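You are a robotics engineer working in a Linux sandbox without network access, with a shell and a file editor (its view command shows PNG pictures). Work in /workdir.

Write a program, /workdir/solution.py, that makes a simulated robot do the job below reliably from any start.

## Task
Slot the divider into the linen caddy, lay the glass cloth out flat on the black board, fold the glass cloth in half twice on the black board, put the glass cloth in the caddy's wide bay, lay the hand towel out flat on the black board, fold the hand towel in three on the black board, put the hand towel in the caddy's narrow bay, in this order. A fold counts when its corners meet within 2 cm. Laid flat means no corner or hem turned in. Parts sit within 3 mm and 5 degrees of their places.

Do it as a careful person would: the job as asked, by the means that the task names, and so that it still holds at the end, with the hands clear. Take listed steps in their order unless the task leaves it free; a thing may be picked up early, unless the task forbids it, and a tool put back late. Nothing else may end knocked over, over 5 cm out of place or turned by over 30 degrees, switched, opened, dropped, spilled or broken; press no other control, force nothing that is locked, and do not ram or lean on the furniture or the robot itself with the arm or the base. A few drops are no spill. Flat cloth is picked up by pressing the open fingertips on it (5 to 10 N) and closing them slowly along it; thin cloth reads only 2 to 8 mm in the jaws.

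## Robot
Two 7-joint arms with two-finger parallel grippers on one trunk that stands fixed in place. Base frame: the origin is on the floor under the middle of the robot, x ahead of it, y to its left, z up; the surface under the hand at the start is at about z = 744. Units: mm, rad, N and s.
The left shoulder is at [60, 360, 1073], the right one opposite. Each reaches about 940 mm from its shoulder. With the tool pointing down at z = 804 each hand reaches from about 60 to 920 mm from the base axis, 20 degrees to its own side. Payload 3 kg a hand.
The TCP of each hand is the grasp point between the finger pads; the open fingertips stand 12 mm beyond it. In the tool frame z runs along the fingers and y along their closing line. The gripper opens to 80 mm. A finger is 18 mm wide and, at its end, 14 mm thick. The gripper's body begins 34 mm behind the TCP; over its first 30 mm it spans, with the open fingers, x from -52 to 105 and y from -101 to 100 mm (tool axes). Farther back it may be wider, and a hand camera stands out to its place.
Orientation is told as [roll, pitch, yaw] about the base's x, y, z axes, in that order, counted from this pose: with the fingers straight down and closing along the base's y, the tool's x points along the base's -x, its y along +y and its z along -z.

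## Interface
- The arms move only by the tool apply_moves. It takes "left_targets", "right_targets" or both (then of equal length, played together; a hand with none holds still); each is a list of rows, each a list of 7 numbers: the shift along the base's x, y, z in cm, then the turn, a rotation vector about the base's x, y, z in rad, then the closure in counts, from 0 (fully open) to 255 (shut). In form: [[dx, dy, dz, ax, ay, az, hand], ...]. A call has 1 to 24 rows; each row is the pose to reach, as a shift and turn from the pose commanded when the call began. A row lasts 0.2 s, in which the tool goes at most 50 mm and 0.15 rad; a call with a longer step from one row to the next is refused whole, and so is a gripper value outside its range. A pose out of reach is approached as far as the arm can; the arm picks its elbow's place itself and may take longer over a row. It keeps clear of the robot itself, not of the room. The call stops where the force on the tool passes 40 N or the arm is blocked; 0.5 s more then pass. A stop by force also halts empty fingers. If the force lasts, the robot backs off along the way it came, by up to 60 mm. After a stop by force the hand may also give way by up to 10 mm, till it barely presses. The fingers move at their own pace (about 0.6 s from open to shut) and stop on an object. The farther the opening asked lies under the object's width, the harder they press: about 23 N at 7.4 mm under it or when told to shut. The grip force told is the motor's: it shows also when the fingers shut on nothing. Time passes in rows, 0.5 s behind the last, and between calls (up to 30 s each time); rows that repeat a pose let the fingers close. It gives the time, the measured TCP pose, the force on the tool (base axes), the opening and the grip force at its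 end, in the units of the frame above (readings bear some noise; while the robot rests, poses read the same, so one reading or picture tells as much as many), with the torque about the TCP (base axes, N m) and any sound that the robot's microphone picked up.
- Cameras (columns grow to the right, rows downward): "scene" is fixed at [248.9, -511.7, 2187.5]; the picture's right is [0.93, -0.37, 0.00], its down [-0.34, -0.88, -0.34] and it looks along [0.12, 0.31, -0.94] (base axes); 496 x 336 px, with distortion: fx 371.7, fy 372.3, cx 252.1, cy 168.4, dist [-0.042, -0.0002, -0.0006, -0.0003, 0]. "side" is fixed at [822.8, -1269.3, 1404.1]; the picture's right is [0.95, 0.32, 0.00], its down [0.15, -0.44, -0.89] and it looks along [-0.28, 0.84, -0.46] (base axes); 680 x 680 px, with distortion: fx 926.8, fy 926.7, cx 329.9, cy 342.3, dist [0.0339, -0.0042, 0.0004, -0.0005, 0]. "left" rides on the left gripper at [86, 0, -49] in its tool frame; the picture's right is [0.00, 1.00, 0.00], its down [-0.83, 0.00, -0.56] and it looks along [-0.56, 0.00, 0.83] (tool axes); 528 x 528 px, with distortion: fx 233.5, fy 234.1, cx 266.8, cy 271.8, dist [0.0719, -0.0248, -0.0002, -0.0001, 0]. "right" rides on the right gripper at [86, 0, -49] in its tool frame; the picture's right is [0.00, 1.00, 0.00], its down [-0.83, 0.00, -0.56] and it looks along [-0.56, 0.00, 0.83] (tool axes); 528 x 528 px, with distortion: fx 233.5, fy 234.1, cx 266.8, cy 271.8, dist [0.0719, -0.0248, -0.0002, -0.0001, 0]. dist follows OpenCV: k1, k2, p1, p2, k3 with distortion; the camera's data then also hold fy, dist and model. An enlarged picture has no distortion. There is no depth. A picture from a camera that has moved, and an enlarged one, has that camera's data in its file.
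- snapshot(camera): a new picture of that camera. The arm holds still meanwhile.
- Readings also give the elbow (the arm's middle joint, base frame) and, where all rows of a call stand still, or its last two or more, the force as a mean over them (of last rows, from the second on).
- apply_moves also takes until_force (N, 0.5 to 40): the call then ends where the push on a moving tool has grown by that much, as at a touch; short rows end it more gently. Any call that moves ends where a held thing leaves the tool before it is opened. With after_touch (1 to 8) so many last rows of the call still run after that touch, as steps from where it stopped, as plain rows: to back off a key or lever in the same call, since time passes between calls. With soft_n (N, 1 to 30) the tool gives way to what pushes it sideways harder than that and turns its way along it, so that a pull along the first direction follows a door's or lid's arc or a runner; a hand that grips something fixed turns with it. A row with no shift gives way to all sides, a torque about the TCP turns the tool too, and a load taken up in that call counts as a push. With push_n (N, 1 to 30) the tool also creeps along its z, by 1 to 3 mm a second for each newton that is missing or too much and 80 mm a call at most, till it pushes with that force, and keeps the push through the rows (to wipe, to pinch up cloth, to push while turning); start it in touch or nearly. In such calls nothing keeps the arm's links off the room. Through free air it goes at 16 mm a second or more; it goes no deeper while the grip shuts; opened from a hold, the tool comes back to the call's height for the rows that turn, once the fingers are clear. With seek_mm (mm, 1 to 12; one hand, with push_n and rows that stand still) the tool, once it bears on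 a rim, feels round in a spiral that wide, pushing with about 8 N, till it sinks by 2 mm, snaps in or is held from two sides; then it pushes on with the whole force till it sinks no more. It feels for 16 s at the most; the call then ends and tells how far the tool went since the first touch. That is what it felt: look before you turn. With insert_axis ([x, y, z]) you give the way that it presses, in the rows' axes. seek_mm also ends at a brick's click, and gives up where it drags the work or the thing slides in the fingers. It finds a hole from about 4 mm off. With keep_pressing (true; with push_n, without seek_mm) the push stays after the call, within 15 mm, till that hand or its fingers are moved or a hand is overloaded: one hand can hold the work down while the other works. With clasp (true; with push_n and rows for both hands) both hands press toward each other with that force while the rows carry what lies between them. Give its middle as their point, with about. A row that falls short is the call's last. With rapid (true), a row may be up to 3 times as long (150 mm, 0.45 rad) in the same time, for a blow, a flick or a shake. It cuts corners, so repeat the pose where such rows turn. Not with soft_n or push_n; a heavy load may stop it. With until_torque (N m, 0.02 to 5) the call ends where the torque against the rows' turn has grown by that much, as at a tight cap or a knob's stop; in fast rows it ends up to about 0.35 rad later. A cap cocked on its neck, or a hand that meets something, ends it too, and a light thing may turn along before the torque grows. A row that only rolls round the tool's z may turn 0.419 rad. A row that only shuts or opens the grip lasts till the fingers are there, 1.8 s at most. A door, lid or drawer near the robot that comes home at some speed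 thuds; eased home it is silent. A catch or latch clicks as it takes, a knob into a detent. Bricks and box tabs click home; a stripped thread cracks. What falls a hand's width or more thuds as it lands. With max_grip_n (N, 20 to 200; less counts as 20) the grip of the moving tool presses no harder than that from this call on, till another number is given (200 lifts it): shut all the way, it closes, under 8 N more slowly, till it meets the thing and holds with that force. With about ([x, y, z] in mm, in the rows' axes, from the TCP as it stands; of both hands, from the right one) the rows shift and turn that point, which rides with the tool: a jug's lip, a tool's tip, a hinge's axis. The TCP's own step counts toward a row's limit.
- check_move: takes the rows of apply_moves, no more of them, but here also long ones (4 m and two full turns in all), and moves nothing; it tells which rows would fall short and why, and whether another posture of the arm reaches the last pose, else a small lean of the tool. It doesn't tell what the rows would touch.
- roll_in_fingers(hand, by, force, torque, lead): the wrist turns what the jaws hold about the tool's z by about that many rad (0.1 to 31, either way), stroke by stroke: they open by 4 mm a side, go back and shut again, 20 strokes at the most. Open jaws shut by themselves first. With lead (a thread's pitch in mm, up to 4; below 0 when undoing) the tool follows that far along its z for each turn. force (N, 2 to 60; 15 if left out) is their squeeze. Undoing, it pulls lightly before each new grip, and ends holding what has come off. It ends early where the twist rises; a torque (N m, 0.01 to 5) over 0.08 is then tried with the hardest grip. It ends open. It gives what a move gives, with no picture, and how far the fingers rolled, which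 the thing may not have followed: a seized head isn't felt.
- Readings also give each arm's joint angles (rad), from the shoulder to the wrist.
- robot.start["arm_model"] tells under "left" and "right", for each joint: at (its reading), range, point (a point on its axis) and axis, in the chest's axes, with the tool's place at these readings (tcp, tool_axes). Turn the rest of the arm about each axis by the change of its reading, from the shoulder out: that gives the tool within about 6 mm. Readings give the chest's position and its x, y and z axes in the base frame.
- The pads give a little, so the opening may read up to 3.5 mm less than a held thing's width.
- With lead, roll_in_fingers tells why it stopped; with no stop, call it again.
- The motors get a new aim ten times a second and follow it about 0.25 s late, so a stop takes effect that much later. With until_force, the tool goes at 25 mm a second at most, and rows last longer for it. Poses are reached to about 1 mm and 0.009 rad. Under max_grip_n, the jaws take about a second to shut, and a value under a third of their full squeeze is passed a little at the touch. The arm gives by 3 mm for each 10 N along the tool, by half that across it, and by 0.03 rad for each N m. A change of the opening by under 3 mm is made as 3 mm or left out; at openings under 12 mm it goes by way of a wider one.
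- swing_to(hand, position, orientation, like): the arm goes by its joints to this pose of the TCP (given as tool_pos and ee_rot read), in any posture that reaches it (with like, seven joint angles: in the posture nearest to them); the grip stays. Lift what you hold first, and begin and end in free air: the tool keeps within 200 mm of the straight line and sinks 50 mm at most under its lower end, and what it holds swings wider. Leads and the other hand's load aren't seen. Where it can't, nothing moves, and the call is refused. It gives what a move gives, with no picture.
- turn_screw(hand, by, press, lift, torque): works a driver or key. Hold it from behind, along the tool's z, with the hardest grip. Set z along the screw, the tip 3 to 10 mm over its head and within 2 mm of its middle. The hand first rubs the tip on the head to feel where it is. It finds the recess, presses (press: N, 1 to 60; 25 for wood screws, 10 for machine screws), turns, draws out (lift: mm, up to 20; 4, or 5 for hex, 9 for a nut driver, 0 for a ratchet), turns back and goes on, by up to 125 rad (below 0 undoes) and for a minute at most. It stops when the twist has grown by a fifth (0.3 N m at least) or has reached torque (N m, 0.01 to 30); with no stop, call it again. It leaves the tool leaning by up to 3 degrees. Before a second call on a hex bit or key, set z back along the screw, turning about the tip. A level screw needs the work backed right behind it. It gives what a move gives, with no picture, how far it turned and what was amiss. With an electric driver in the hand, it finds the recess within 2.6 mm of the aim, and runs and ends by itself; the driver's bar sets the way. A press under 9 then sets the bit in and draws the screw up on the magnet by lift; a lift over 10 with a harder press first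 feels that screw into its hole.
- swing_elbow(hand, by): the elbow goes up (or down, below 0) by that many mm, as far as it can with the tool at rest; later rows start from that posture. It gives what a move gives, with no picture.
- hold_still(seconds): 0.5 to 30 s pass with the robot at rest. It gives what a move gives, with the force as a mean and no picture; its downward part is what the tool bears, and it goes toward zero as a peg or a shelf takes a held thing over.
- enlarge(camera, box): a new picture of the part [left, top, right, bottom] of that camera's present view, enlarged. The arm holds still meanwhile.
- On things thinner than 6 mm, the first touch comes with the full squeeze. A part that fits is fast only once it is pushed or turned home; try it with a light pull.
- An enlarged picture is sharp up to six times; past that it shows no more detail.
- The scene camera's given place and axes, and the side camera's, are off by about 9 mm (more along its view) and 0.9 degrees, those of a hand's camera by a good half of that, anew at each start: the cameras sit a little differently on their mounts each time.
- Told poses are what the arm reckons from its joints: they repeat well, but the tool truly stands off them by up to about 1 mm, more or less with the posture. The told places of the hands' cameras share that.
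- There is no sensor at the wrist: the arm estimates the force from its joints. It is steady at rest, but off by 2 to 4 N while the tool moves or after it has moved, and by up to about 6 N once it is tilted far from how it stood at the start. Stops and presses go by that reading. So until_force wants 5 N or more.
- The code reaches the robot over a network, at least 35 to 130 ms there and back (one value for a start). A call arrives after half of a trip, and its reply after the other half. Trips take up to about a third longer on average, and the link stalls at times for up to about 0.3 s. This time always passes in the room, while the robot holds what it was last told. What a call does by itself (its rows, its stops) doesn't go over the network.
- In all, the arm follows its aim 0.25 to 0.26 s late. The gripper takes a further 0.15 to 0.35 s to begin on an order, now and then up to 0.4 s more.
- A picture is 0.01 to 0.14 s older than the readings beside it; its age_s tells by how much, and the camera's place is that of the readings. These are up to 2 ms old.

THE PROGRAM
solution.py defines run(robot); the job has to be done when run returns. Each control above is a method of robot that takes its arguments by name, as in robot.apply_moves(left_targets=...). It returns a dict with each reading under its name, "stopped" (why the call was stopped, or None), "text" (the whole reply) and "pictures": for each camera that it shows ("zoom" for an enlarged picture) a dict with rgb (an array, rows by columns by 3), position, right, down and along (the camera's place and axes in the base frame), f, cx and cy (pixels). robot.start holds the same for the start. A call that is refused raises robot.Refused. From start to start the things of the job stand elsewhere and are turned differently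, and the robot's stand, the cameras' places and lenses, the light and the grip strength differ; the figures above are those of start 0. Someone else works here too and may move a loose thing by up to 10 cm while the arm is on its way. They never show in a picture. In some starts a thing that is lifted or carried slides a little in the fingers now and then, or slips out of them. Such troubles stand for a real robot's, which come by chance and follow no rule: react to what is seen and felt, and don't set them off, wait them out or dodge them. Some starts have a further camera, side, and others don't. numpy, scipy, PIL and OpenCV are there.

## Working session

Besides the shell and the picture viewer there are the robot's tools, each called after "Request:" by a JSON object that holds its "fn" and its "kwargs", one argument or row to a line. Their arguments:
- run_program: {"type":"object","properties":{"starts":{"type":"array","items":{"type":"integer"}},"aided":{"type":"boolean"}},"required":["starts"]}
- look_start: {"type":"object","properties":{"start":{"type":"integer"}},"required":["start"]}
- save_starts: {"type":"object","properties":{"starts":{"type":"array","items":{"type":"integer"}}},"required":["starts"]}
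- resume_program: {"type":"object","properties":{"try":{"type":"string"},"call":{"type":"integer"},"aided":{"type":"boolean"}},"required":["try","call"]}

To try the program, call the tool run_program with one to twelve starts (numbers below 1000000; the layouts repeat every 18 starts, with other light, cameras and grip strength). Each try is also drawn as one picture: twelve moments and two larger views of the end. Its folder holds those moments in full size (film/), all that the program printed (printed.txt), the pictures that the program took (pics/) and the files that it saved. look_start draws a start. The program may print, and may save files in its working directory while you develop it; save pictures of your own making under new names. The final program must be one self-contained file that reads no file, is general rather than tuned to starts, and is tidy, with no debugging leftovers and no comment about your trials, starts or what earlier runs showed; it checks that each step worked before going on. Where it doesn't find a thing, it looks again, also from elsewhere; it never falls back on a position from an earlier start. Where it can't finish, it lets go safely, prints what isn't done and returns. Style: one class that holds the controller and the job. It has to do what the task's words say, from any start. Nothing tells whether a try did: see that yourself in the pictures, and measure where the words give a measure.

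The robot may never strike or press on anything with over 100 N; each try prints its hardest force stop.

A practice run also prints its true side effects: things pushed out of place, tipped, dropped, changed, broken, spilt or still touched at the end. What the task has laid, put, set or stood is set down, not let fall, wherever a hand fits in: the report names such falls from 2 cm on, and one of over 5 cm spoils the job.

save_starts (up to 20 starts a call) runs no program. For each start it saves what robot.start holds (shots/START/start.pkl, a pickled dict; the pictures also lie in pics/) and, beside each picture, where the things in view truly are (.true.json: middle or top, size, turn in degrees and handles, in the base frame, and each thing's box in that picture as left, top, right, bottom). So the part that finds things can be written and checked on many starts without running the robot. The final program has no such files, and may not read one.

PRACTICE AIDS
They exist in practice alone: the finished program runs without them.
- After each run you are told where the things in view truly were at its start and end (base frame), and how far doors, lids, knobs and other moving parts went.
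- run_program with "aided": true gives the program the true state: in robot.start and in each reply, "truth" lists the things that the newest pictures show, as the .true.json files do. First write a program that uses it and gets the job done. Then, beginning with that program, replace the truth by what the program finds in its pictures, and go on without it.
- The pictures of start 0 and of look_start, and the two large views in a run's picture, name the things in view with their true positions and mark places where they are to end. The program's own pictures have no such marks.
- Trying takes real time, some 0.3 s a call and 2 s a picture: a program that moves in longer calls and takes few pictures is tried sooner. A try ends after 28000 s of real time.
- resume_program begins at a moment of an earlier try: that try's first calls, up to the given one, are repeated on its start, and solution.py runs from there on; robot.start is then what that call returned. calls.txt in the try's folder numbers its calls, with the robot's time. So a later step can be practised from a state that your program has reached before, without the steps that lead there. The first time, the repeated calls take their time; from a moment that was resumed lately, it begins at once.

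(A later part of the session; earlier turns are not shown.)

```bash
cd /workdir && ls && wc -l src/*.py && cat mk.sh v.sh && ls exp runs | head -150
```

```text
__pycache__
calls.py
cs.py
ctx.py
e1.py
e2.py
exp
fd.py
fs.py
l.sh
lg.sh
lib.py
mk.sh
mont.py
off.py
ov.py
pics
pk.py
pl.py
pv.py
runs
sd.py
shots
show.py
solution.py
src
src_b29
src_b43
src_b47
src_v1
st.py
start0
sub.py
t1.py
t10.py
t11.py
t12.py
t13.py
t14.py
t15.py
t16.py
t17.py
t2.py
t3.py
t4.py
t5.py
t6.py
t7.py
t8.py
t9.py
ta.py
tx.py
v.sh
view
   149 src/a_head.py
   310 src/b1_view.py
   152 src/b2_cloth.py
   254 src/c_motion.py
   132 src/d_look.py
   159 src/d_z_divider.py
    71 src/dev.py
   124 src/e_pinch.py
   274 src/f_spread.py
    82 src/g_fold.py
   104 src/h_stow.py
    49 src/i_job.py
     4 src/z_run.py
  1864 total
#!/bin/bash
# mk.sh exp  -> dev build ; mk.sh -> final
cd /workdir
if [ -n "$1" ]; then cat src/[a-y]*_*.py src/dev.py exp/ctx.py exp/$1.py > solution.py; else cat src/[a-z]*_*.py > solution.py; fi
python3 -m py_compile solution.py; date
#!/bin/bash
sed -i "s/^VAR=.*/VAR=$2/" exp/$1.py; ./mk.sh $1
exp:
ctx.py
ctx19.txt
ctx27.txt
e10.py
e11.py
e12.py
e13.py
e14.py
e15.py
e16.py
e17.py
e18.py
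e19.py
e20.py
e21.py
e22.py
e23.py
e24.py
e3.py
e4.py
e5.py
e6.py
e7.py
e8.py
e9.py

runs:
002_start0
003_start0
004_start0
004_start10
004_start12
004_start2
004_start5
004_start6
005_start0
005_start1
005_start14
005_start17
005_start3
006_start0
006_start1
006_start14
006_start17
006_start2
006_start3
006_start4
006_start5
006_start6
006_start7
006_start8
006_start9
007_start1
008_start1
009_start1
010_start0
010_start1
010_start14
010_start3
011_start1
012_start0
012_start1
012_start10
012_start14
012_start15
012_start16
012_start2
012_start3
012_start4
012_start5
012_start6
012_start8
013_start6
014_start6
015_start6
016_start6
017_start6
018_start6
019_start6
020_start8
021_start0
022_start18
022_start19
022_start21
022_start22
022_start23
022_start24
022_start26
022_start27
022_start28
022_start32
022_start33
022_start34
023_start27
024_start27
025_start27
026_start27
027_start27
028_start27
029_start27
030_start27
031_start27
032_start27
033_start27
034_start27
035_start27
036_start27
037_start27
038_start27
039_start27
040_start27
041_start27
042_start19
043_start19
044_start19
045_start27
046_start27
047_start27
048_start27
049_start27
050_start19
051_start27
052_start27
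053_start27
054_start27
055_start27
056_start27
057_start27
058_start27
059_start27
060_start27
061_start27
062_start27
063_start27
```

```bash
cd /workdir && cat src/a_head.py src/c_motion.py src/e_pinch.py
```

```text
"""Fit a linen caddy's divider, then spread, fold and stow a glass cloth and a hand towel.

Lengths are in mm, angles in rad, places in the robot's base frame.
"""
from collections import namedtuple
from itertools import combinations, product

import cv2
import numpy as np
from scipy import ndimage
from scipy.optimize import least_squares
from scipy.spatial.transform import Rotation

STEPS = ("slot the divider into the caddy", "lay the glass cloth out flat", "fold the glass cloth in half twice",
         "put the glass cloth in the wide bay", "lay the hand towel out flat", "fold the hand towel in three",
         "put the hand towel in the narrow bay")

HANDS = ("left", "right")
SIDE = {"left": 1.0, "right": -1.0}
OTHER = {"left": "right", "right": "left"}
TOOL_DOWN = np.diag([-1.0, 1.0, -1.0])
UP = np.array([0.0, 0.0, 1.0])

# The arm.
UPPER_ARM, FOREARM, WRIST_OFFSET, HAND_LENGTH = 326.6, 392.8, 88.0, 207.0
WRIST_FAR, WRIST_NEAR, WRIST_OUT = 709.0, 205.0, 145.0
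YAW_RANGE = (-3.45, 1.9)                # of the left tool against its arm; mirrored on the right
FINGERTIP = 12.0                        # beyond the TCP
GIVE = 0.3                              # mm for each N along the tool
CAMERA_MOUNT = np.array([86.0, 0.0, -48.0])
FINGER_ROW, PALM_ROW = 0.22, 0.68       # a hand's own parts show below these slopes in its picture
HAND_SPHERES = np.array([[0, 0, -250, 50], [0, 0, -200, 50], [0, 0, -150, 48], [0, 0, -110, 50], [0, 0, -65, 36],
                         [42, -42, -130, 32], [-38, 0, -95, 24], [0, 40, -65, 36], [0, -40, -65, 36],
                         [0, 76, -65, 34], [0, -76, -65, 34], [88, 0, -55, 28], [0, 18, -5, 18], [0, -18, -5, 18]], float)
UNDERSIDE = np.array([[x, y, -34.0] for x in (-52, -10, 34) for y in np.linspace(-101, 101, 15)]
                     + [[x, y, -34.0] for x in (66, 86, 105) for y in (-22, 0, 22)])    # of gripper and camera

# The workplace.
BOARD_Z, TABLE_Z = 744.0, 740.0
RIM_Z, CADDY_FLOOR_Z, CADDY_WALL = 795.0, 746.0, 8.0
CADDY_SIZE = np.array([306.0, 374.0])
SLOT_OFFSET = 23.0                      # from the caddy's middle
DIVIDER_SIZE, DIVIDER_HEIGHT = np.array([288.0, 12.0]), 52.0

# Handling.
TRAVEL_Z = 890.0
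ARM_GAP = 22.0                          # kept between the arms
HEM_INSET = 12.0                        # a corner is pinched so far along its hem
CREASE_INSET = 25.0                     # and the line of a fold so far from its ends
HEM_LIP = 29.0                          # the strip along a pinched hem that stands upright in the fingers
HEM_FOOT = 16.0                         # how far that strip stands out under the fingertips
RIDGE = 60.0                            # so much of a folded cloth's end is pinched up to carry it
PINCH_PUSH = 7.0                        # N
HANDS_APART = 135.0                     # along a divider that one hand passes to the other
DIVIDER_BITE = 13.0                     # the TCP under the divider's top

# A cloth: its sides, how thick one layer is, how much of a hem the fingers take, and its layers once folded.
Cloth = namedtuple("Cloth", "name long short layer bite layers")
GLASS_CLOTH = Cloth("glass cloth", 427.0, 309.0, 2.0, 26.0, 4)
HAND_TOWEL = Cloth("hand towel", 354.0, 244.0, 3.7, 27.0, 3)

# A tool pose: TCP, turn about the vertical, opening, and lean (a rotation vector; None: as reach needs).
Pose = namedtuple("Pose", "at yaw opening lean", defaults=(None, None, None))

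# A tip of a cloth's outline: its place, the ways along its two edges, the angle between these, how much
# it looks like a corner that lies open, and how often it has been tried.
Tip = namedtuple("Tip", "at edges angle square misses", defaults=(0.0,))

# A planned hang: how awkward it is, the tips that are taken (none for a fold), the nips and their poses,
# the stages up and down, and the place.
Hang = namedtuple("Hang", "cost tips nips poses up down place")

# A planned carry of a folded cloth: how awkward it is, the packet with its first side toward the end that is
# held, the nip and its pose, the stages that lift it, and the direction and yaw with which it is laid down.
Carry = namedtuple("Carry", "cost packet nips poses up way yaw")


class Trouble(Exception):
    """A step did not work."""


def unit(v):
    v = np.asarray(v, float)
    return v / max(np.linalg.norm(v), 1e-9)


def heading(angle):
    return np.array([np.cos(angle), np.sin(angle)])


def angle_of(v):
    return float(np.arctan2(v[1], v[0]))


def normal_of(v):
    return np.array([-v[1], v[0]])


def wrap(angle, period=2 * np.pi):
    return (angle + period / 2) % period - period / 2


def count_near(places, xy):
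    return sum(np.linalg.norm(place - xy) < 60 for place in places)


def loft(cloth, layers):
    """How high so many layers of a cloth lie when nothing presses them."""
    return (1.8 * layers - 0.6) * cloth.layer


def at_height(xy, z):
    return np.array([xy[0], xy[1], z], float)


def turn(vector):
    return cv2.Rodrigues(np.asarray(vector, float))[0]


def turn_between(first, second):
    return Rotation.from_matrix(second @ first.T).as_rotvec()


def tool_axes(yaw, lean):
    return turn(lean) @ turn(yaw * UP) @ TOOL_DOWN


def lean_toward(way):
    """The lean that points the fingers toward a level direction, by as many rad as that is long."""
    return at_height(-normal_of(way), 0.0)


def fingertips(pose):
    return pose.at + FINGERTIP * tool_axes(pose.yaw, pose.lean)[:, 2]


class Nip(namedtuple("Nip", "at closing opening dip cost astride", defaults=(0.0, 0.0, False))):
    """A way to pinch cloth: where, along what line and from what opening the fingers close, by what angle the
    finger behind dips under the one ahead, how much less it is liked than the best way, and whether both
    fingers stand beside the cloth."""

    @staticmethod
    def at_edge(at, inward, bite, thickness, gap=14.0):
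        """One finger on the cloth and one beside it, which turns the edge up between them."""
        return Nip(at + (bite - gap) / 2 * inward, inward, bite + gap, (thickness - 1.2) / (bite + gap + 14))

    def fingers(self):
        return self.at + np.outer((1, -1), self.closing) * (self.opening / 2 + 7)


class LinenJob:
    """The controller and the job."""

    def __init__(self, robot):
        self.robot = robot
        self.state = robot.start
        chest = np.array(robot.start["chest position"])
        self.shoulder = {h: chest + robot.start["arm_model"][h]["point"][0] for h in HANDS}
        self.opening = {h: 80.0 for h in HANDS}
        self.sunk = {h: 0.0 for h in HANDS}
        self.mount = {h: np.zeros(6) for h in HANDS}
        self.tint = {}
        self.held = []
        self.table = self.board = self.caddy = self.slot = self.heap = None

    # ------------------------------------------------------------------ arm geometry

    def tcp(self, hand):
        return np.array(self.state[hand + "_tool_pos"], float)

    def axes(self, hand):
        return Rotation.from_euler("xyz", self.state[hand + "_ee_rot"]).as_matrix() @ TOOL_DOWN

    def width(self, hand):
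        return float(self.state[hand + "_width"])

    def force(self, hand):
        return np.array(self.state[hand + "_force"], float)

    def bearing(self, hand, at):
        return angle_of(np.asarray(at)[:2] - self.shoulder[hand][:2])

    def pose(self, hand):
        """The present pose, with the yaw counted within the wrist's range."""
        at, axes = self.tcp(hand), self.axes(hand)
        cross = np.cross(-UP, axes[:, 2])
        lean = unit(cross) * np.arctan2(np.linalg.norm(cross), -axes[2, 2])
        yaw = angle_of((turn(-lean) @ axes @ TOOL_DOWN)[:, 0])
        middle = self.bearing(hand, at) + SIDE[hand] * np.mean(YAW_RANGE)
        return Pose(at, middle + wrap(yaw - middle), self.opening[hand], lean)

    def yaws(self, hand, at, yaw, period=np.pi):
        """Those of the equivalent yaws that the wrist can take at a place."""
        bearing = self.bearing(hand, at)
        options = bearing + wrap(yaw - bearing, period) + period * np.arange(-2, 3)
        return [y for y in options if YAW_RANGE[0] <= SIDE[hand] * (y - bearing) <= YAW_RANGE[1]]

    def needed_lean(self, hand, at):
        """The least outward lean of the fingers with which a place is reached; None if there is none."""
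        offset = np.asarray(at) - self.shoulder[hand]
        tilt = np.linspace(-0.7, 1.3, 401)
        out = np.hypot(*offset[:2]) - HAND_LENGTH * np.sin(tilt) - WRIST_OFFSET * np.cos(tilt)
        up = offset[2] + HAND_LENGTH * np.cos(tilt) - WRIST_OFFSET * np.sin(tilt)
        span = np.hypot(out, up)
        fits = tilt[(span <= WRIST_FAR) & (span >= WRIST_NEAR) & (out >= WRIST_OUT)]
        return float(fits[np.argmin(np.abs(fits))]) if len(fits) else None

    def lean_for(self, hand, at):
        tilt = self.needed_lean(hand, at)
        if tilt is None:
            raise Trouble("a place is out of the %s hand's reach" % hand)
        return lean_toward(heading(self.bearing(hand, at)) * tilt)

    def wrist(self, hand, at, along):
        """Where the wrist is, from the shoulder, with the TCP at a place and the fingers along a direction."""
        offset = at - HAND_LENGTH * along - self.shoulder[hand]
        return offset - WRIST_OFFSET * unit(offset - (offset @ along) * along)

    def reaches(self, hand, pose):
        wrist = self.wrist(hand, pose.at, tool_axes(pose.yaw, pose.lean)[:, 2])
        twist = SIDE[hand] * (pose.yaw - self.bearing(hand, pose.at))
        return (WRIST_NEAR <= np.linalg.norm(wrist) <= WRIST_FAR and np.hypot(*wrist[:2]) >= WRIST_OUT
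                and YAW_RANGE[0] <= twist <= YAW_RANGE[1])

    def clears(self, pose):
        """Whether gripper and camera keep off the table and the caddy in a pose."""
        under = pose.at + UNDERSIDE @ tool_axes(pose.yaw, pose.lean).T
        return bool(np.all(under[:, 2] > np.where(self.caddy.outside(under) < 6, RIM_Z + 1.5, BOARD_Z + 9)))

    def fitted(self, hand, point, yaw, lean, axis):
        """The pose with the fingertips at a point that leans about an axis no further than it must; or None."""
        for tilt in np.outer(np.arange(33) * 0.04, (1, -1)).ravel()[1:]:
            leaning = lean + tilt * axis
            pose = Pose(point - FINGERTIP * tool_axes(yaw, leaning)[:, 2], yaw, None, leaning)
            if self.reaches(hand, pose) and self.clears(pose):
                return pose
        return None

    def stance(self, points, yaws, dips=None, lean=0.0):
        """Poses that bring the fingertips of one hand or both to points; None if there are none.

        Hands that come close lean apart. With dips, a hand leans by these along its closing line and by no more.
        """
        for splay in np.arange(5) * 0.08:
            poses = {}
            for hand, point in points.items():
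                wish = lean + lean_toward(splay * unit(points.get(OTHER[hand], point) - point))
                axis = lean_toward(heading(yaws[hand] if dips else self.bearing(hand, point)))
                poses[hand] = self.fitted(hand, point, yaws[hand], (wish @ axis) * axis + dips[hand] if dips else wish, axis)
                if poses[hand] is None:
                    return None
            if len(poses) == 1 or self.arm_gap(poses) > ARM_GAP:
                return poses
        return None

    def arm_spheres(self, hand, pose):
        """Spheres (x, y, z, radius) that cover forearm, wrist, gripper and camera in a pose."""
        lean = self.lean_for(hand, pose.at) if pose.lean is None else pose.lean
        axes, shoulder = tool_axes(pose.yaw, lean), self.shoulder[hand]
        wrist = self.wrist(hand, pose.at, axes[:, 2])
        span, ahead = np.linalg.norm(wrist), unit(wrist)
        foot = (UPPER_ARM ** 2 - FOREARM ** 2 + span ** 2) / (2 * span)
        elbow = foot * ahead + np.sqrt(max(UPPER_ARM ** 2 - foot ** 2, 0)) * unit(UP - ahead[2] * ahead)
        plate = at_height(unit(normal_of(ahead)), 0.0)
        links = [[*(shoulder + wrist + t * (elbow - wrist) + aside * plate), radius]
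                 for t, aside, radius in ((0, 0, 58), (0, 80, 50), (0.17, 75, 48), (0.35, 55, 48), (0.45, 0, 60),
                                          (0.63, 0, 65), (0.8, 0, 80), (1, 0, 100))]
        return np.vstack([links, np.c_[pose.at + HAND_SPHERES[:, :3] @ axes.T, HAND_SPHERES[:, 3]]])

    def arm_gap(self, poses):
        """The clearance between the two arms in these poses."""
        a, b = (self.arm_spheres(hand, poses[hand]) for hand in HANDS)
        return float((np.linalg.norm(a[:, None, :3] - b[None, :, :3], axis=2) - a[:, None, 3] - b[None, :, 3]).min())

    # ------------------------------------------------------------------ moving

    def apply(self, rows, **options):
        """Play rows of (TCP, tool axes, opening) for one hand or both."""
        for hand, poses in rows.items():
            axes = self.axes(hand)
            origin = self.tcp(hand) + self.sunk[hand] * axes[:, 2]
            options[hand + "_targets"] = [
                [*((at - origin) / 10).tolist(), *turn_between(axes, aim).tolist(), int(round(255 * (1 - gap / 80)))]
                for at, aim, gap in poses]
        self.state = self.robot.apply_moves(**options)
        for hand, poses in rows.items():
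            self.opening[hand] = poses[-1][2]
            self.sunk[hand] = 0.0 if self.state["stopped"] else GIVE * options.get("push_n", 0.0)
        return self.state["stopped"]

    def leg(self, hand, start, end, count):
        """Rows that lead from one pose to the next."""
        rest = start.lean - self.lean_for(hand, start.at) if end.lean is None else None
        rows = []
        for t in np.arange(count + 1) / count:
            at = start.at + t * (end.at - start.at)
            if end.lean is None:
                lean = self.lean_for(hand, at) + (1 - t) * rest
            else:
                lean = start.lean + t * (end.lean - start.lean)
            rows.append((at, tool_axes(start.yaw + t * (end.yaw - start.yaw), lean), end.opening))
        return rows, end._replace(lean=lean)

    def move(self, stages, pace=44.0, **options):
        """Lead hands through stages of {hand: pose}, at so many mm a row. Returns why it stopped, if it did."""
        rapid = pace > 46
        turn_pace = 0.36 if rapid else 0.135
        now = {hand: self.pose(hand) for hand in stages[0]}
        rows = {hand: [] for hand in now}
        for stage in stages:
            goals = {hand: Pose(now[hand].at if goal.at is None else np.asarray(goal.at, float),
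                                now[hand].yaw if goal.yaw is None else goal.yaw,
                                now[hand].opening if goal.opening is None else goal.opening, goal.lean)
                     for hand, goal in stage.items()}
            count = max(1, *(int(np.ceil(np.linalg.norm(goals[h].at - now[h].at) / pace)) for h in now))
            while True:
                legs = {hand: self.leg(hand, now[hand], goals[hand], count) for hand in now}
                widest = max(np.linalg.norm(turn_between(a[1], b[1]))
                             for part, _ in legs.values() for a, b in zip(part, part[1:]))
                if widest <= turn_pace:
                    break
                count = max(count + 1, int(count * widest / turn_pace))
            for hand, (part, now[hand]) in legs.items():
                rows[hand] += part[1:]
        if rapid:
            options["rapid"] = True
        while all(rows.values()):
            stopped = self.apply({hand: rows[hand][:24] for hand in now}, **options)
            misses = np.max([[np.linalg.norm(self.tcp(hand) - at) for at, _, _ in rows[hand][:24]] for hand in now], axis=0)
            reached = 24 if misses[-1] < 12 else np.argmin(misses)
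            if stopped or not reached:
                return stopped or "fell short"
            rows = {hand: rows[hand][reached:] for hand in now}
        return None

    def go(self, stages, pace=44.0):
        """A move that has to arrive."""
        stopped = self.move(stages, pace)
        if stopped:
            raise Trouble("a move ended early: %s" % stopped)

    def grip(self, hands, openings, **options):
        """Work the fingers where the hands stand."""
        return self.apply({hand: [(self.tcp(hand) + self.sunk[hand] * self.axes(hand)[:, 2], self.axes(hand), gap)
                                  for gap in openings] for hand in hands}, **options)

    def rest_pose(self, hand):
        at = at_height(self.shoulder[hand][:2] + 400 * heading(0.75 * SIDE[hand]), 1080)
        return Pose(at, 0.0, 80.0, np.zeros(3))

    def camera_pose(self, hand, eye, yaw, tilt):
        """The pose that puts a hand's camera at a place, the fingers tilted back under it by an angle."""
        lean = lean_toward(-heading(yaw) * tilt)
        return Pose(eye - tool_axes(yaw, lean) @ CAMERA_MOUNT, yaw, 80.0, lean)

    def route_gap(self, stages):
        """The least clearance between the arms on the way through pairs of poses."""
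        return min(self.arm_gap({h: Pose(*(p + t * (q - p) for p, q in zip(a[h], b[h]))) for h in HANDS})
                   for a, b in zip(stages, stages[1:]) for t in np.linspace(0, 1, 10))

    def travel(self, goals):
        """Take empty hands to poses by way of free air; a hand without one is parked. Returns why it stopped, if it did."""
        def shifted(poses, apart):
            across = at_height(unit((poses["left"].at - poses["right"].at)[:2]), 0.0)
            moved = {}
            for hand, pose in poses.items():
                pose = pose._replace(at=at_height(pose.at, max(pose.at[2], TRAVEL_Z)))
                aside = pose._replace(at=pose.at + SIDE[hand] * apart * across)
                moved[hand] = aside if self.reaches(hand, aside) else pose
            return moved

        def parked(hand, pose):
            rest = self.rest_pose(hand)
            return rest._replace(yaw=self.bearing(hand, rest.at) + pose.yaw - self.bearing(hand, pose.at))

        goals = {hand: goals.get(hand) or self.rest_pose(hand) for hand in HANDS}
        now = {hand: self.pose(hand) for hand in HANDS}
        first, last, out, back = shifted(now, 0), shifted(goals, 0), shifted(now, 90), shifted(goals, 90)
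        detours = [[], [back], [out], [out, back]] + [[{**first, h: back[h]}, back] for h in HANDS]
        detours.append([out] + [{h: parked(h, poses[h]) for h in HANDS} for poses in (now, goals)] + [back])
        wanted = min(50, self.arm_gap(first) - 3, self.arm_gap(last) - 3)
        detour = next((d for d in detours if self.route_gap([first, *d, last]) > wanted), detours[-1])
        stages = [first] * int(min(p.at[2] for p in now.values()) < TRAVEL_Z - 30) + detour + [last]
        stages += [goals] * int(min(p.at[2] for p in goals.values()) < TRAVEL_Z)
        return self.move(stages, 100.0)

    def untwist(self):
        """Bring back up an elbow that has swung aside, as the clearance between the arms counts on that."""
        for hand in HANDS:
            pose, angles = self.pose(hand), self.state[hand + "_joint angles"]
            ahead = unit(self.wrist(hand, pose.at, self.axes(hand)[:, 2])[:2])
            elbow = self.state[hand + "_elbow"] - self.shoulder[hand]
            if abs(elbow[:2] @ normal_of(ahead)) > 110 or abs(angles[2]) > 1.0:
                base = -SIDE[hand] * angle_of(ahead)
                like = [base, np.arctan2(elbow[:2] @ ahead, elbow[2]) - 0.255, 0.0, angles[3], 0.0, angles[5],
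                        base + SIDE[hand] * pose.yaw]
                self.log("untwist", hand, elbow[:2] @ normal_of(ahead), angles)
                try:
                    self.state = self.robot.swing_to(hand=hand, position=pose.at.tolist(), like=[float(a) for a in like],
                                                     orientation=list(self.state[hand + "_ee_rot"]))
                except self.robot.Refused:
                    continue
                self.log("untwisted", self.state[hand + "_joint angles"])

    # ------------------------------------------------------------------ pinching cloth

    def surface(self, nip):
        """The height of what lies under the higher of the two fingers."""
        return self.level(nip.fingers(), 9.0)

    def nips(self, cloth, outline, tip, toward=None):
        """The ways to pinch a tip of the cloth; toward is where the other hand will hold it."""
        inward = unit(tip.edges[0] + tip.edges[1])
        nips = []
        if tip.square > 0.4:
            for along, across in (tip.edges, tip.edges[::-1]):
                nips.append(Nip.at_edge(tip.at + HEM_INSET * along, across, cloth.bite, cloth.layer)._replace(cost=tip.misses))
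        for skew in (0.0, 0.4, -0.4, 0.8, -0.8):
            closing = heading(angle_of(inward) + np.pi / 2 + skew)
            cost = 0.5 * abs(skew) + 1.3 * (tip.square > 0.4)
            for depth in (32.0, 24.0):
                low, high = outline.span(tip.at + depth * inward, closing)
                if high - low < 68:
                    at = tip.at + depth * inward + (low + high) / 2 * closing
                    nips.append(Nip(at, closing, min(high - low + 24, 80.0), 0.0, cost + 0.5 * tip.misses, True))
                    break
            if high - low > 50:
                nips.append(Nip(tip.at + 36 * inward, closing, 54.0, 0.0, cost + 0.3))
        for nip in nips:
            crowded = self.heap is not None and self.heap.outside(nip.fingers()).min() < 8
            yield nip._replace(cost=nip.cost + 2.0 * crowded + (0.0 if toward is None else 0.9 * abs(nip.closing @ toward) ** 2))

    def pinch_stances(self, nips, thickness):
        """Every set of poses in which the hands can make these nips, each with how awkward it is."""
        points = {h: at_height(nip.at, self.surface(nip) + thickness) for h, nip in nips.items()}
        dips = {h: lean_toward(nip.dip * nip.closing) for h, nip in nips.items()}
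        for yaws in product(*(self.yaws(h, nip.at, angle_of(nip.closing) - np.pi / 2) for h, nip in nips.items())):
            poses = self.stance(points, dict(zip(nips, yaws)), dips)
            if poses:
                yield sum(nips[h].cost + 2 * np.linalg.norm(poses[h].lean - dips[h]) for h in nips), poses

    def holds(self, hand):
        return self.opening[hand] == 0 and self.width(hand) > 0.45

    @staticmethod
    def over(nips, poses, height):
        """The poses with the open fingertips a height over their nips."""
        return {h: p._replace(at=p.at + (height + 9 * np.linalg.norm(p.lean)) * UP, opening=nips[h].opening)
                for h, p in poses.items()}

    def press(self, nips, poses, slack, then=()):
        """Press the open fingertips down, from slack mm over the poses on; then go through some openings."""
        self.move([self.over(nips, poses, slack + 12), self.over(nips, poses, slack)], 30.0)
        self.apply({h: [(self.tcp(h), self.axes(h), gap) for gap in [nips[h].opening] * int(3 + slack / 3) + list(then)]
                    for h in poses}, push_n=PINCH_PUSH)

    def pinch(self, nips, poses, slack, lift):
        """Press the open fingertips down, close them along the cloth and lift.

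        Returns whether every hand holds; if not, all have let go again.
        """
        if any(nip.astride for nip in nips.values()):
            self.press(nips, poses, slack)
            self.apply({h: [(self.tcp(h) + (0.4 if nip.astride else -self.sunk[h]) * UP, self.axes(h), gap)
                            for gap in (nip.opening, 0.0, 0.0)] for h, nip in nips.items()})
        else:
            self.press(nips, poses, slack, [0.0, 0.0])
        if max(map(self.width, poses)) > 25:
            self.grip(poses, [0.0])
        self.log("pinched", [(h, nips[h].dip > 0, fingertips(self.pose(h))[2] - self.surface(nips[h]), self.width(h), self.state[h + "_finger_force"], self.force(h)[2]) for h in poses])
        self.move([self.shifted(poses, lift)])
        self.log("lifted", [self.width(h) for h in poses])
        if all(map(self.holds, poses)):
            return True
        if any(map(self.holds, poses)):
            self.move([{h: self.pose(h)._replace(at=poses[h].at + at_height(-8 * nips[h].closing * (nips[h].dip > 0), 6))
                        for h in poses}])
        self.let_go(poses)
        return False

    def shifted(self, hands, shift):
        """The stage in which hands have moved on by a shift without turning."""
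        return {h: self.pose(h)._replace(at=self.tcp(h) + shift) for h in hands}

    def let_go(self, hands, away=(0.0, 0.0), opening=60.0):
        """Open the fingers and draw them off the cloth; a leaning hand rises as they part."""
        rise = max(abs(self.axes(h)[2, 1]) for h in hands) * opening / 2
        if rise > 3:
            self.grip(hands, [max(map(self.width, hands)) + 14])
            self.move([self.shifted(hands, at_height(0.5 * np.asarray(away), rise))])
        self.grip(hands, [opening])
        self.move([self.shifted(hands, at_height(away, height)) for height in (28, 110)])

    def lay_hem(self, hands, way, stroke=33.0):
        """Let go of a hem that stands upright on its foot under the hands, and tip it over forward."""
        def stages(*steps):
            return [self.stance({h: fingertips(pose) + at_height(ahead * way, up) for h, pose in start.items()},
                                {h: pose.yaw for h, pose in start.items()}) or self.shifted(hands, 0.0) for ahead, up in steps]

        start = {h: self.pose(h) for h in hands}
        self.move(stages((12, -4)), 12.0)
        self.dbg("tilted")
        self.grip(hands, [max(map(self.width, hands)) + 16])
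        self.dbg("opened")
        self.move(stages((stroke, -0.38 * stroke)), 12.0)
        self.dbg("stroked")
        self.move([self.shifted(hands, height * UP) for height in (28, 110)])

    def slide(self, start, goal, thickness):
        """Press on folded cloth and slide it from one footprint to another."""
        swing, options = wrap(goal.yaw - start.yaw), []
        for hand, closing in product(HANDS, start.axes):
            nips = {hand: Nip(start.middle, closing, 70.0)}
            for cost, poses in self.pinch_stances(nips, thickness):
                end = self.stance({hand: at_height(goal.middle, fingertips(poses[hand])[2])}, {hand: poses[hand].yaw + swing},
                                  {hand: np.zeros(3)})
                if end:
                    options.append((cost + 2 * np.linalg.norm(end[hand].lean) + 0.05 * abs(end[hand].yaw), hand, nips, poses, end))
        if not options:
            raise Trouble("the cloth lies out of reach")
        _, hand, nips, poses, end = min(options, key=lambda option: option[0])
        if not self.travel(self.over(nips, poses, 70)):
            self.press(nips, poses, 7.0)
            sunk = (poses[hand].at - self.tcp(hand))[2] + self.sunk[hand]
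            self.move([{hand: end[hand]._replace(at=end[hand].at - sunk * UP)}], 20.0, push_n=PINCH_PUSH - 1)
            self.log("slid", fingertips(self.pose(hand)), self.force(hand))
            self.move([self.shifted([hand], 100 * UP)])
```

```bash
cd /workdir && cat src/g_fold.py; echo ------------------; cat src_b47/g_fold.py
```

```text
    # ------------------------------------------------------------------ folding

    def measure(self, cloth, frame, layers):
        """The outline and the corners of a folded cloth that should have the size of a footprint and lie about there."""
        outline = self.find_cloth(cloth, frame.middle, 380.0, layers)
        corners, blunt = outline.corners(frame.yaw)
        errors = side_lengths(corners) - np.tile(frame.size, 2)
        self.dbg("measured", outline=outline.points, layers=layers, size=frame.size, errors=errors, blunt=blunt, strays=outline.strays(corners), corners=corners.round().tolist())
        if np.abs(errors * (2, 1, 2, 1)).max() > self.leeway or outline.strays(corners) > self.leeway * 0.4:
            raise Trouble("the %s isn't folded true" % cloth.name)
        return outline, corners

    def approach(self, cloth, outline, plan, wary):
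        """Take the hands over their nips; if wary, False where the cloth no longer lies within its outline."""
        if self.travel(self.over(plan.nips, plan.poses, 135)):
            return False
        shown = np.concatenate([outline.edges_shown(self.picture(hand), cloth) for hand in plan.nips])
        self.dbg("pair", shown=np.mean(shown), count=len(shown), nips={h: tuple(n) for h, n in plan.nips.items()})
        return not wary or np.sum(~shown) <= 0.2 * len(shown)

    def shove(self, cloth, frame, layers, middle, plan_next):
        """Slide a folded cloth to a place on the board, turned as best suits the next step; returns its footprint."""
        best = np.inf, None
        for swing in sorted(np.arange(4, -5, -1) * 0.43, key=abs):
            goal = Frame(middle, frame.yaw + swing, frame.size)
            if 0.2 * abs(swing) < best[0] and self.board.outside(goal.corners()).max() < -8:
                plans = [plan_next(goal._replace(yaw=goal.yaw + play)) for play in (-0.15, 0.15)]
                cost = 0.2 * abs(swing) + max(plan.cost if plan else np.inf for plan in plans)
                best = (cost, goal) if cost < best[0] - 0.05 else best
        if best[1] is None:
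            raise Trouble("the %s can't be brought within reach" % cloth.name)
        self.slide(frame, best[1], layers * cloth.layer / 2)
        return best[1]

    def plan_fold(self, cloth, corners, layers):
        """How to fold a cloth across the side between its first two corners, into so many layers; or None.

        Both hands pinch up the line of the fold, and the cloth hangs from it. The part that is laid down
        underneath has the longer way round, so it is given a little more.
        """
        length, width = Frame.through(corners).size
        depth = length * (2 / 3 if cloth is HAND_TOWEL and layers == 2 else 1 / 2)
        share, dip = (depth + self.more + 0.5 * loft(cloth, layers) * (layers != 3)) / length, layers % 2 * cloth.layer / 100
        place, options = self.plan_place(depth, width, True), []
        for ring in (corners, np.roll(corners, 2, axis=0)):
            right, left = ring[1:3] + share * (ring[::3] - ring[1:3])
            across, closing = unit(left - right), Frame.through(corners).axes[0]
            if abs(wrap(angle_of(across) - 1.25)) < 1.7:
                nips = {h: Nip(end - SIDE[h] * CREASE_INSET * across, closing, 70.0, dip) for h, end in zip(HANDS, (left, right))}
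                for cost, poses in self.pinch_stances(nips, layers / 2 * cloth.layer):
                    up, down, awkward = self.plan_hang(poses, 2.0, place, loft(cloth, layers))
                    options.append(Hang(cost + awkward + max(60 - self.arm_gap(poses), 0) / 40, (), nips, poses, up, down, place))
        return min((plan for plan in options if plan.cost < 2.5), key=lambda plan: plan.cost, default=None)

    def fold(self, cloth, outline, plan, wary):
        """Pinch up the line of a fold and lay the cloth down folded; False if it hasn't been taken up."""
        if not (self.approach(cloth, outline, plan, wary) and self.pinch(plan.nips, plan.poses, 6.0, 30 * UP)):
            return False
        self.hang_out(cloth, plan)
        return True

    def fold_again(self, cloth, sheet):
        """Make the second fold of a cloth that lies about a footprint, its crease ahead.

        Returns the packet's footprint, with its first side leading to an end that has only hems.
        """
        for attempt in range(7):
            outline, corners = self.measure(cloth, sheet, 2)
            sheet = Frame.through(corners)._replace(size=sheet.size)
            corners = np.roll(corners, int(cloth is GLASS_CLOTH), axis=0)
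            plan = self.plan_fold(cloth, corners, cloth.layers) if self.board.outside(corners).max() < 15 else None
            self.log("second fold", plan and plan.cost)
            if plan is None or plan.cost > 1.0 + attempt:
                lying = Frame.through(corners)
                goal = self.shove(cloth, lying, 2, self.plan_place(*lying.size + 40, True).middle,
                                  lambda frame: self.plan_fold(cloth, frame.corners(), cloth.layers))
                sheet = Frame(goal.middle, sheet.yaw + goal.yaw - lying.yaw, sheet.size)
            elif self.fold(cloth, outline, plan, attempt < 4):
                crease = np.sign((plan.nips["left"].at - plan.nips["right"].at) @ sheet.axes[0])
                return plan.place.facing(plan.place.yaw - crease * np.pi / 2)
        raise Trouble("the %s can't be taken up for its second fold" % cloth.name)
------------------

    # ------------------------------------------------------------------ folding

    def arch_stages(self, arch):
        """The stages over the fold, halfway down, just short of the goals, and on them; None for one out of reach."""
        for back, up, tilt in ((0.95 * arch.rise, 0.92 * arch.rise, arch.peek), (0.45 * arch.rise, 0.6 * arch.rise, arch.peek),
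                               (14.0, 14.0, arch.peek), (0.0, 0.0, 0.0)):
            points = {h: goal + at_height(-back * arch.way, up) for h, goal in arch.goals.items()}
            yield self.stance(points, arch.yaws, lean=lean_toward(tilt * arch.way))

    def plan_fold(self, cloth, corners, side, short_of, held, layers, pulls):
        """How to fold one side of a cloth over to short_of mm before the opposite side; None if it can't be done.

        So many layers are held, and so many result. As reach may call for, the lifted cloth is first pulled back
        by one of some distances.
        """
        ends = np.roll(corners, -side, axis=0)
        way = unit(ends[2] + ends[3] - ends[0] - ends[1])
        length = (ends[2] + ends[3] - ends[0] - ends[1]) @ way / 2
        rise = (length - short_of) / 2 - HEM_LIP
        z = BOARD_Z + loft(cloth, layers) + HEM_FOOT
        throw = HEM_LIP - 2 + 3 * held * cloth.layer + 6 * (held - 1)
        margin = max(self.board.outside(corners).max(), -12)
        best = None
        for order in ((0, 1), (1, 0)):
            moving, fixed = ({h: ends[3 - k if stays else k] for h, k in zip(HANDS, order)} for stays in (False, True))
            across = unit(moving["left"] - moving["right"])
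            if abs(wrap(angle_of(across) - 1.25)) > 1.7:
                continue
            nips = {h: Nip.at_edge(moving[h] - SIDE[h] * (HEM_INSET + 6 * (held - 1)) * across, unit(fixed[h] - moving[h]),
                                   cloth.bite + 6 * (held - 1), held * cloth.layer) for h in HANDS}
            offsets = {h: (nips[h].at - moving[h]) @ normal_of(way) * normal_of(way) - (short_of + throw) * way for h in HANDS}
            for (cost, poses), pull in product(self.pinch_stances(nips, held * cloth.layer), pulls):
                yaws = {h: poses[h].yaw for h in HANDS}
                cost += pull / 200 + 0.1 * sum(SIDE[h] * heading(yaws[h]) @ across for h in HANDS)
                far = {h: fixed[h] - max(PINCH_DRAW, pull) * way for h in HANDS}
                after = Frame.around([at - back * way for at in far.values() for back in (0, (length + short_of) / 2)], angle_of(way))
                if best and cost > best.cost or pull and self.board.outside(after.corners()).max() > margin:
                    continue
                arch = Arch({h: at_height(far[h] + offsets[h], z) for h in HANDS}, way, rise, yaws, 0.3 * (short_of > 0))
                beyond = self.stance({h: arch.goals[h] + at_height(45 * way, -12.0) for h in HANDS}, yaws)
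                ahead = 0.45 * rise - pull / 1.2 if pull else 0.7 * rise
                lift = beyond and self.stance({h: at_height(nips[h].at + ahead * way, z + 0.85 * rise) for h in HANDS}, yaws)
                if lift and all(self.arch_stages(arch)):
                    cost += 2 * sum(np.linalg.norm(pose.lean) for pose in beyond.values())
                    if best is None or cost < best.cost:
                        best = Fold(cost, moving, nips, poses, lift, arch, far, after, layers)
        return best

    def plan_second_fold(self, cloth, corners, step=25.0):
        """The best second fold; the corners are those of a Frame whose first side runs the way of the first fold."""
        sides, held = ((0, 2), 2) if cloth is GLASS_CLOTH else ((1,), 1)
        plans = [self.plan_fold(cloth, corners, side, 0.0, held, cloth.layers, np.arange(0, 301, step)) for side in sides]
        return min(filter(None, plans), key=lambda plan: plan.cost, default=None)

    def plan_first_fold(self, cloth, corners):
        """The best fold across a flat cloth's length that a second one can follow; None if there is none."""
        short_of = 0.0 if cloth is GLASS_CLOTH else cloth.long / 3 + 5
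        options = []
        for side, pull in product(np.argsort(side_lengths(corners))[:2], np.arange(0, 201, 50.0)):
            first = self.plan_fold(cloth, corners, side, short_of, 1, 2, [pull])
            if first is None or any(cost < first.cost + 0.4 for cost, _ in options):
                continue
            seconds = [self.plan_second_fold(cloth, first.after.corners() + slip * first.arch.way, 50.0) for slip in (0, 25)]
            self.log("first fold?", side, pull, first and first.cost, *[second and second.cost for second in seconds])
            if seconds[0]:
                options.append((first.cost + (seconds[1].cost if seconds[1] else seconds[0].cost + 3), first))
        return min(options, key=lambda option: option[0])[1] if options else None

    def corner_shift(self, hand, cloth, expected, way, across):
        """How far from where it is expected a hand's camera sees a corner, ahead and to the left; nan if unseen."""
        view = self.picture(hand)
        view.last_row = 0.3
        return corner_seen(view, cloth, self.board, expected, np.array([way, SIDE[hand] * across])) * (1, SIDE[hand])

    def fold(self, cloth, plan, wary):
        """Carry two corners over, steering by the two that stay.

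        False if it hasn't taken them up; if wary, it doesn't try unless it sees them where they were.
        """
        arch, way = plan.arch, plan.arch.way
        across = normal_of(way) * np.sign(normal_of(way) @ (plan.far["left"] - plan.far["right"]))
        offsets = {h: at_height(plan.far[h], BOARD_Z + 0.85 * loft(cloth, (plan.layers + 1) // 2)) - arch.goals[h] for h in HANDS}
        if self.travel(self.over(plan.nips, plan.poses, 70)):
            return False
        seen = np.array([self.corner_shift(h, cloth, at_height(plan.near[h], BOARD_Z + cloth.layer), -way, across) for h in HANDS])
        self.dbg("fold hover", seen=seen.tolist(), nips={h: tuple(n) for h, n in plan.nips.items()})
        if wary and has_moved(seen) or not self.pinch(plan.nips, plan.poses, 4.0, at_height(8 * way, 25)):
            return False
        stages = list(self.arch_stages(arch))
        for look in range(4):
            self.move(stages[1:3] if look else [plan.lift, stages[0]], 24.0)
            seen = np.array([self.corner_shift(h, cloth, arch.goals[h] + offsets[h], way, across) for h in HANDS])
            self.dbg("fold top", seen=seen.tolist(), far={h: arch.goals[h] + offsets[h] for h in HANDS}, way=way, across=across)
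            ahead, aside = np.nan_to_num(np.where(np.isnan(seen), seen[::-1], seen)).T
            arch = arch._replace(goals={h: arch.goals[h] + at_height(ahead[k] * way + aside.mean() * across, 0.0)
                                        for k, h in enumerate(HANDS)})
            stages = [new or old for new, old in zip(self.arch_stages(arch), stages)]
            if look and ahead.max() < 10:
                break
        self.move(stages[3:], 15.0)
        self.dbg("fold down", at=[fingertips(self.pose(h)) for h in HANDS], way=way, w=[self.width(h) for h in HANDS])
        self.lay_hem(HANDS, way)
        return True

    def measure(self, cloth, frame, layers):
        """The corners of a folded cloth that lies about a footprint."""
        outline = self.find_cloth(cloth, frame.middle, 380.0, layers)
        corners, blunt = outline.corners(frame.yaw)
        self.dbg("look", outline=outline.points, cloth=cloth.name, sides=side_lengths(corners), blunt=blunt, corners=corners.round().tolist())
        return corners

    def folded_corners(self, cloth, plan):
        """The corners of the cloth after a fold, once its size shows that the fold's corners have met."""
        corners = self.measure(cloth, plan.after, plan.layers)
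        sides = side_lengths(corners)
        misses = np.hypot(2 * (sides[::2] - plan.after.size[0]), max(sides[1] - plan.after.size[1], 0))
        self.log("misses", misses, plan.after.size, sides)
        if misses.max() > self.leeway or sides[1::2].min() < plan.after.size[1] - 25:
            raise Trouble("a fold of the %s is %.0f mm off" % (cloth.name, misses.max()))
        return corners

    def fold_again(self, cloth, first):
        """Make the second fold.

        Returns the packet, its first side leading to an end that has only hems, and the side on which it opens.
        """
        for attempt in range(7):
            corners = self.folded_corners(cloth, first)
            plan = self.plan_second_fold(cloth, corners) if self.board.outside(corners).max() < 0 else None
            if plan is None:
                self.slide(Frame.through(corners), first.after, 2 * cloth.layer)
            elif self.fold(cloth, plan, attempt < 3):
                packet = Frame.through(self.folded_corners(cloth, plan))
                packet = packet.facing(first.after.yaw + np.pi / 2 * (cloth is HAND_TOWEL))
                return packet, np.sign(packet.axes[1] @ plan.arch.way)
        raise Trouble("the %s can't be taken up for its second fold" % cloth.name)
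```

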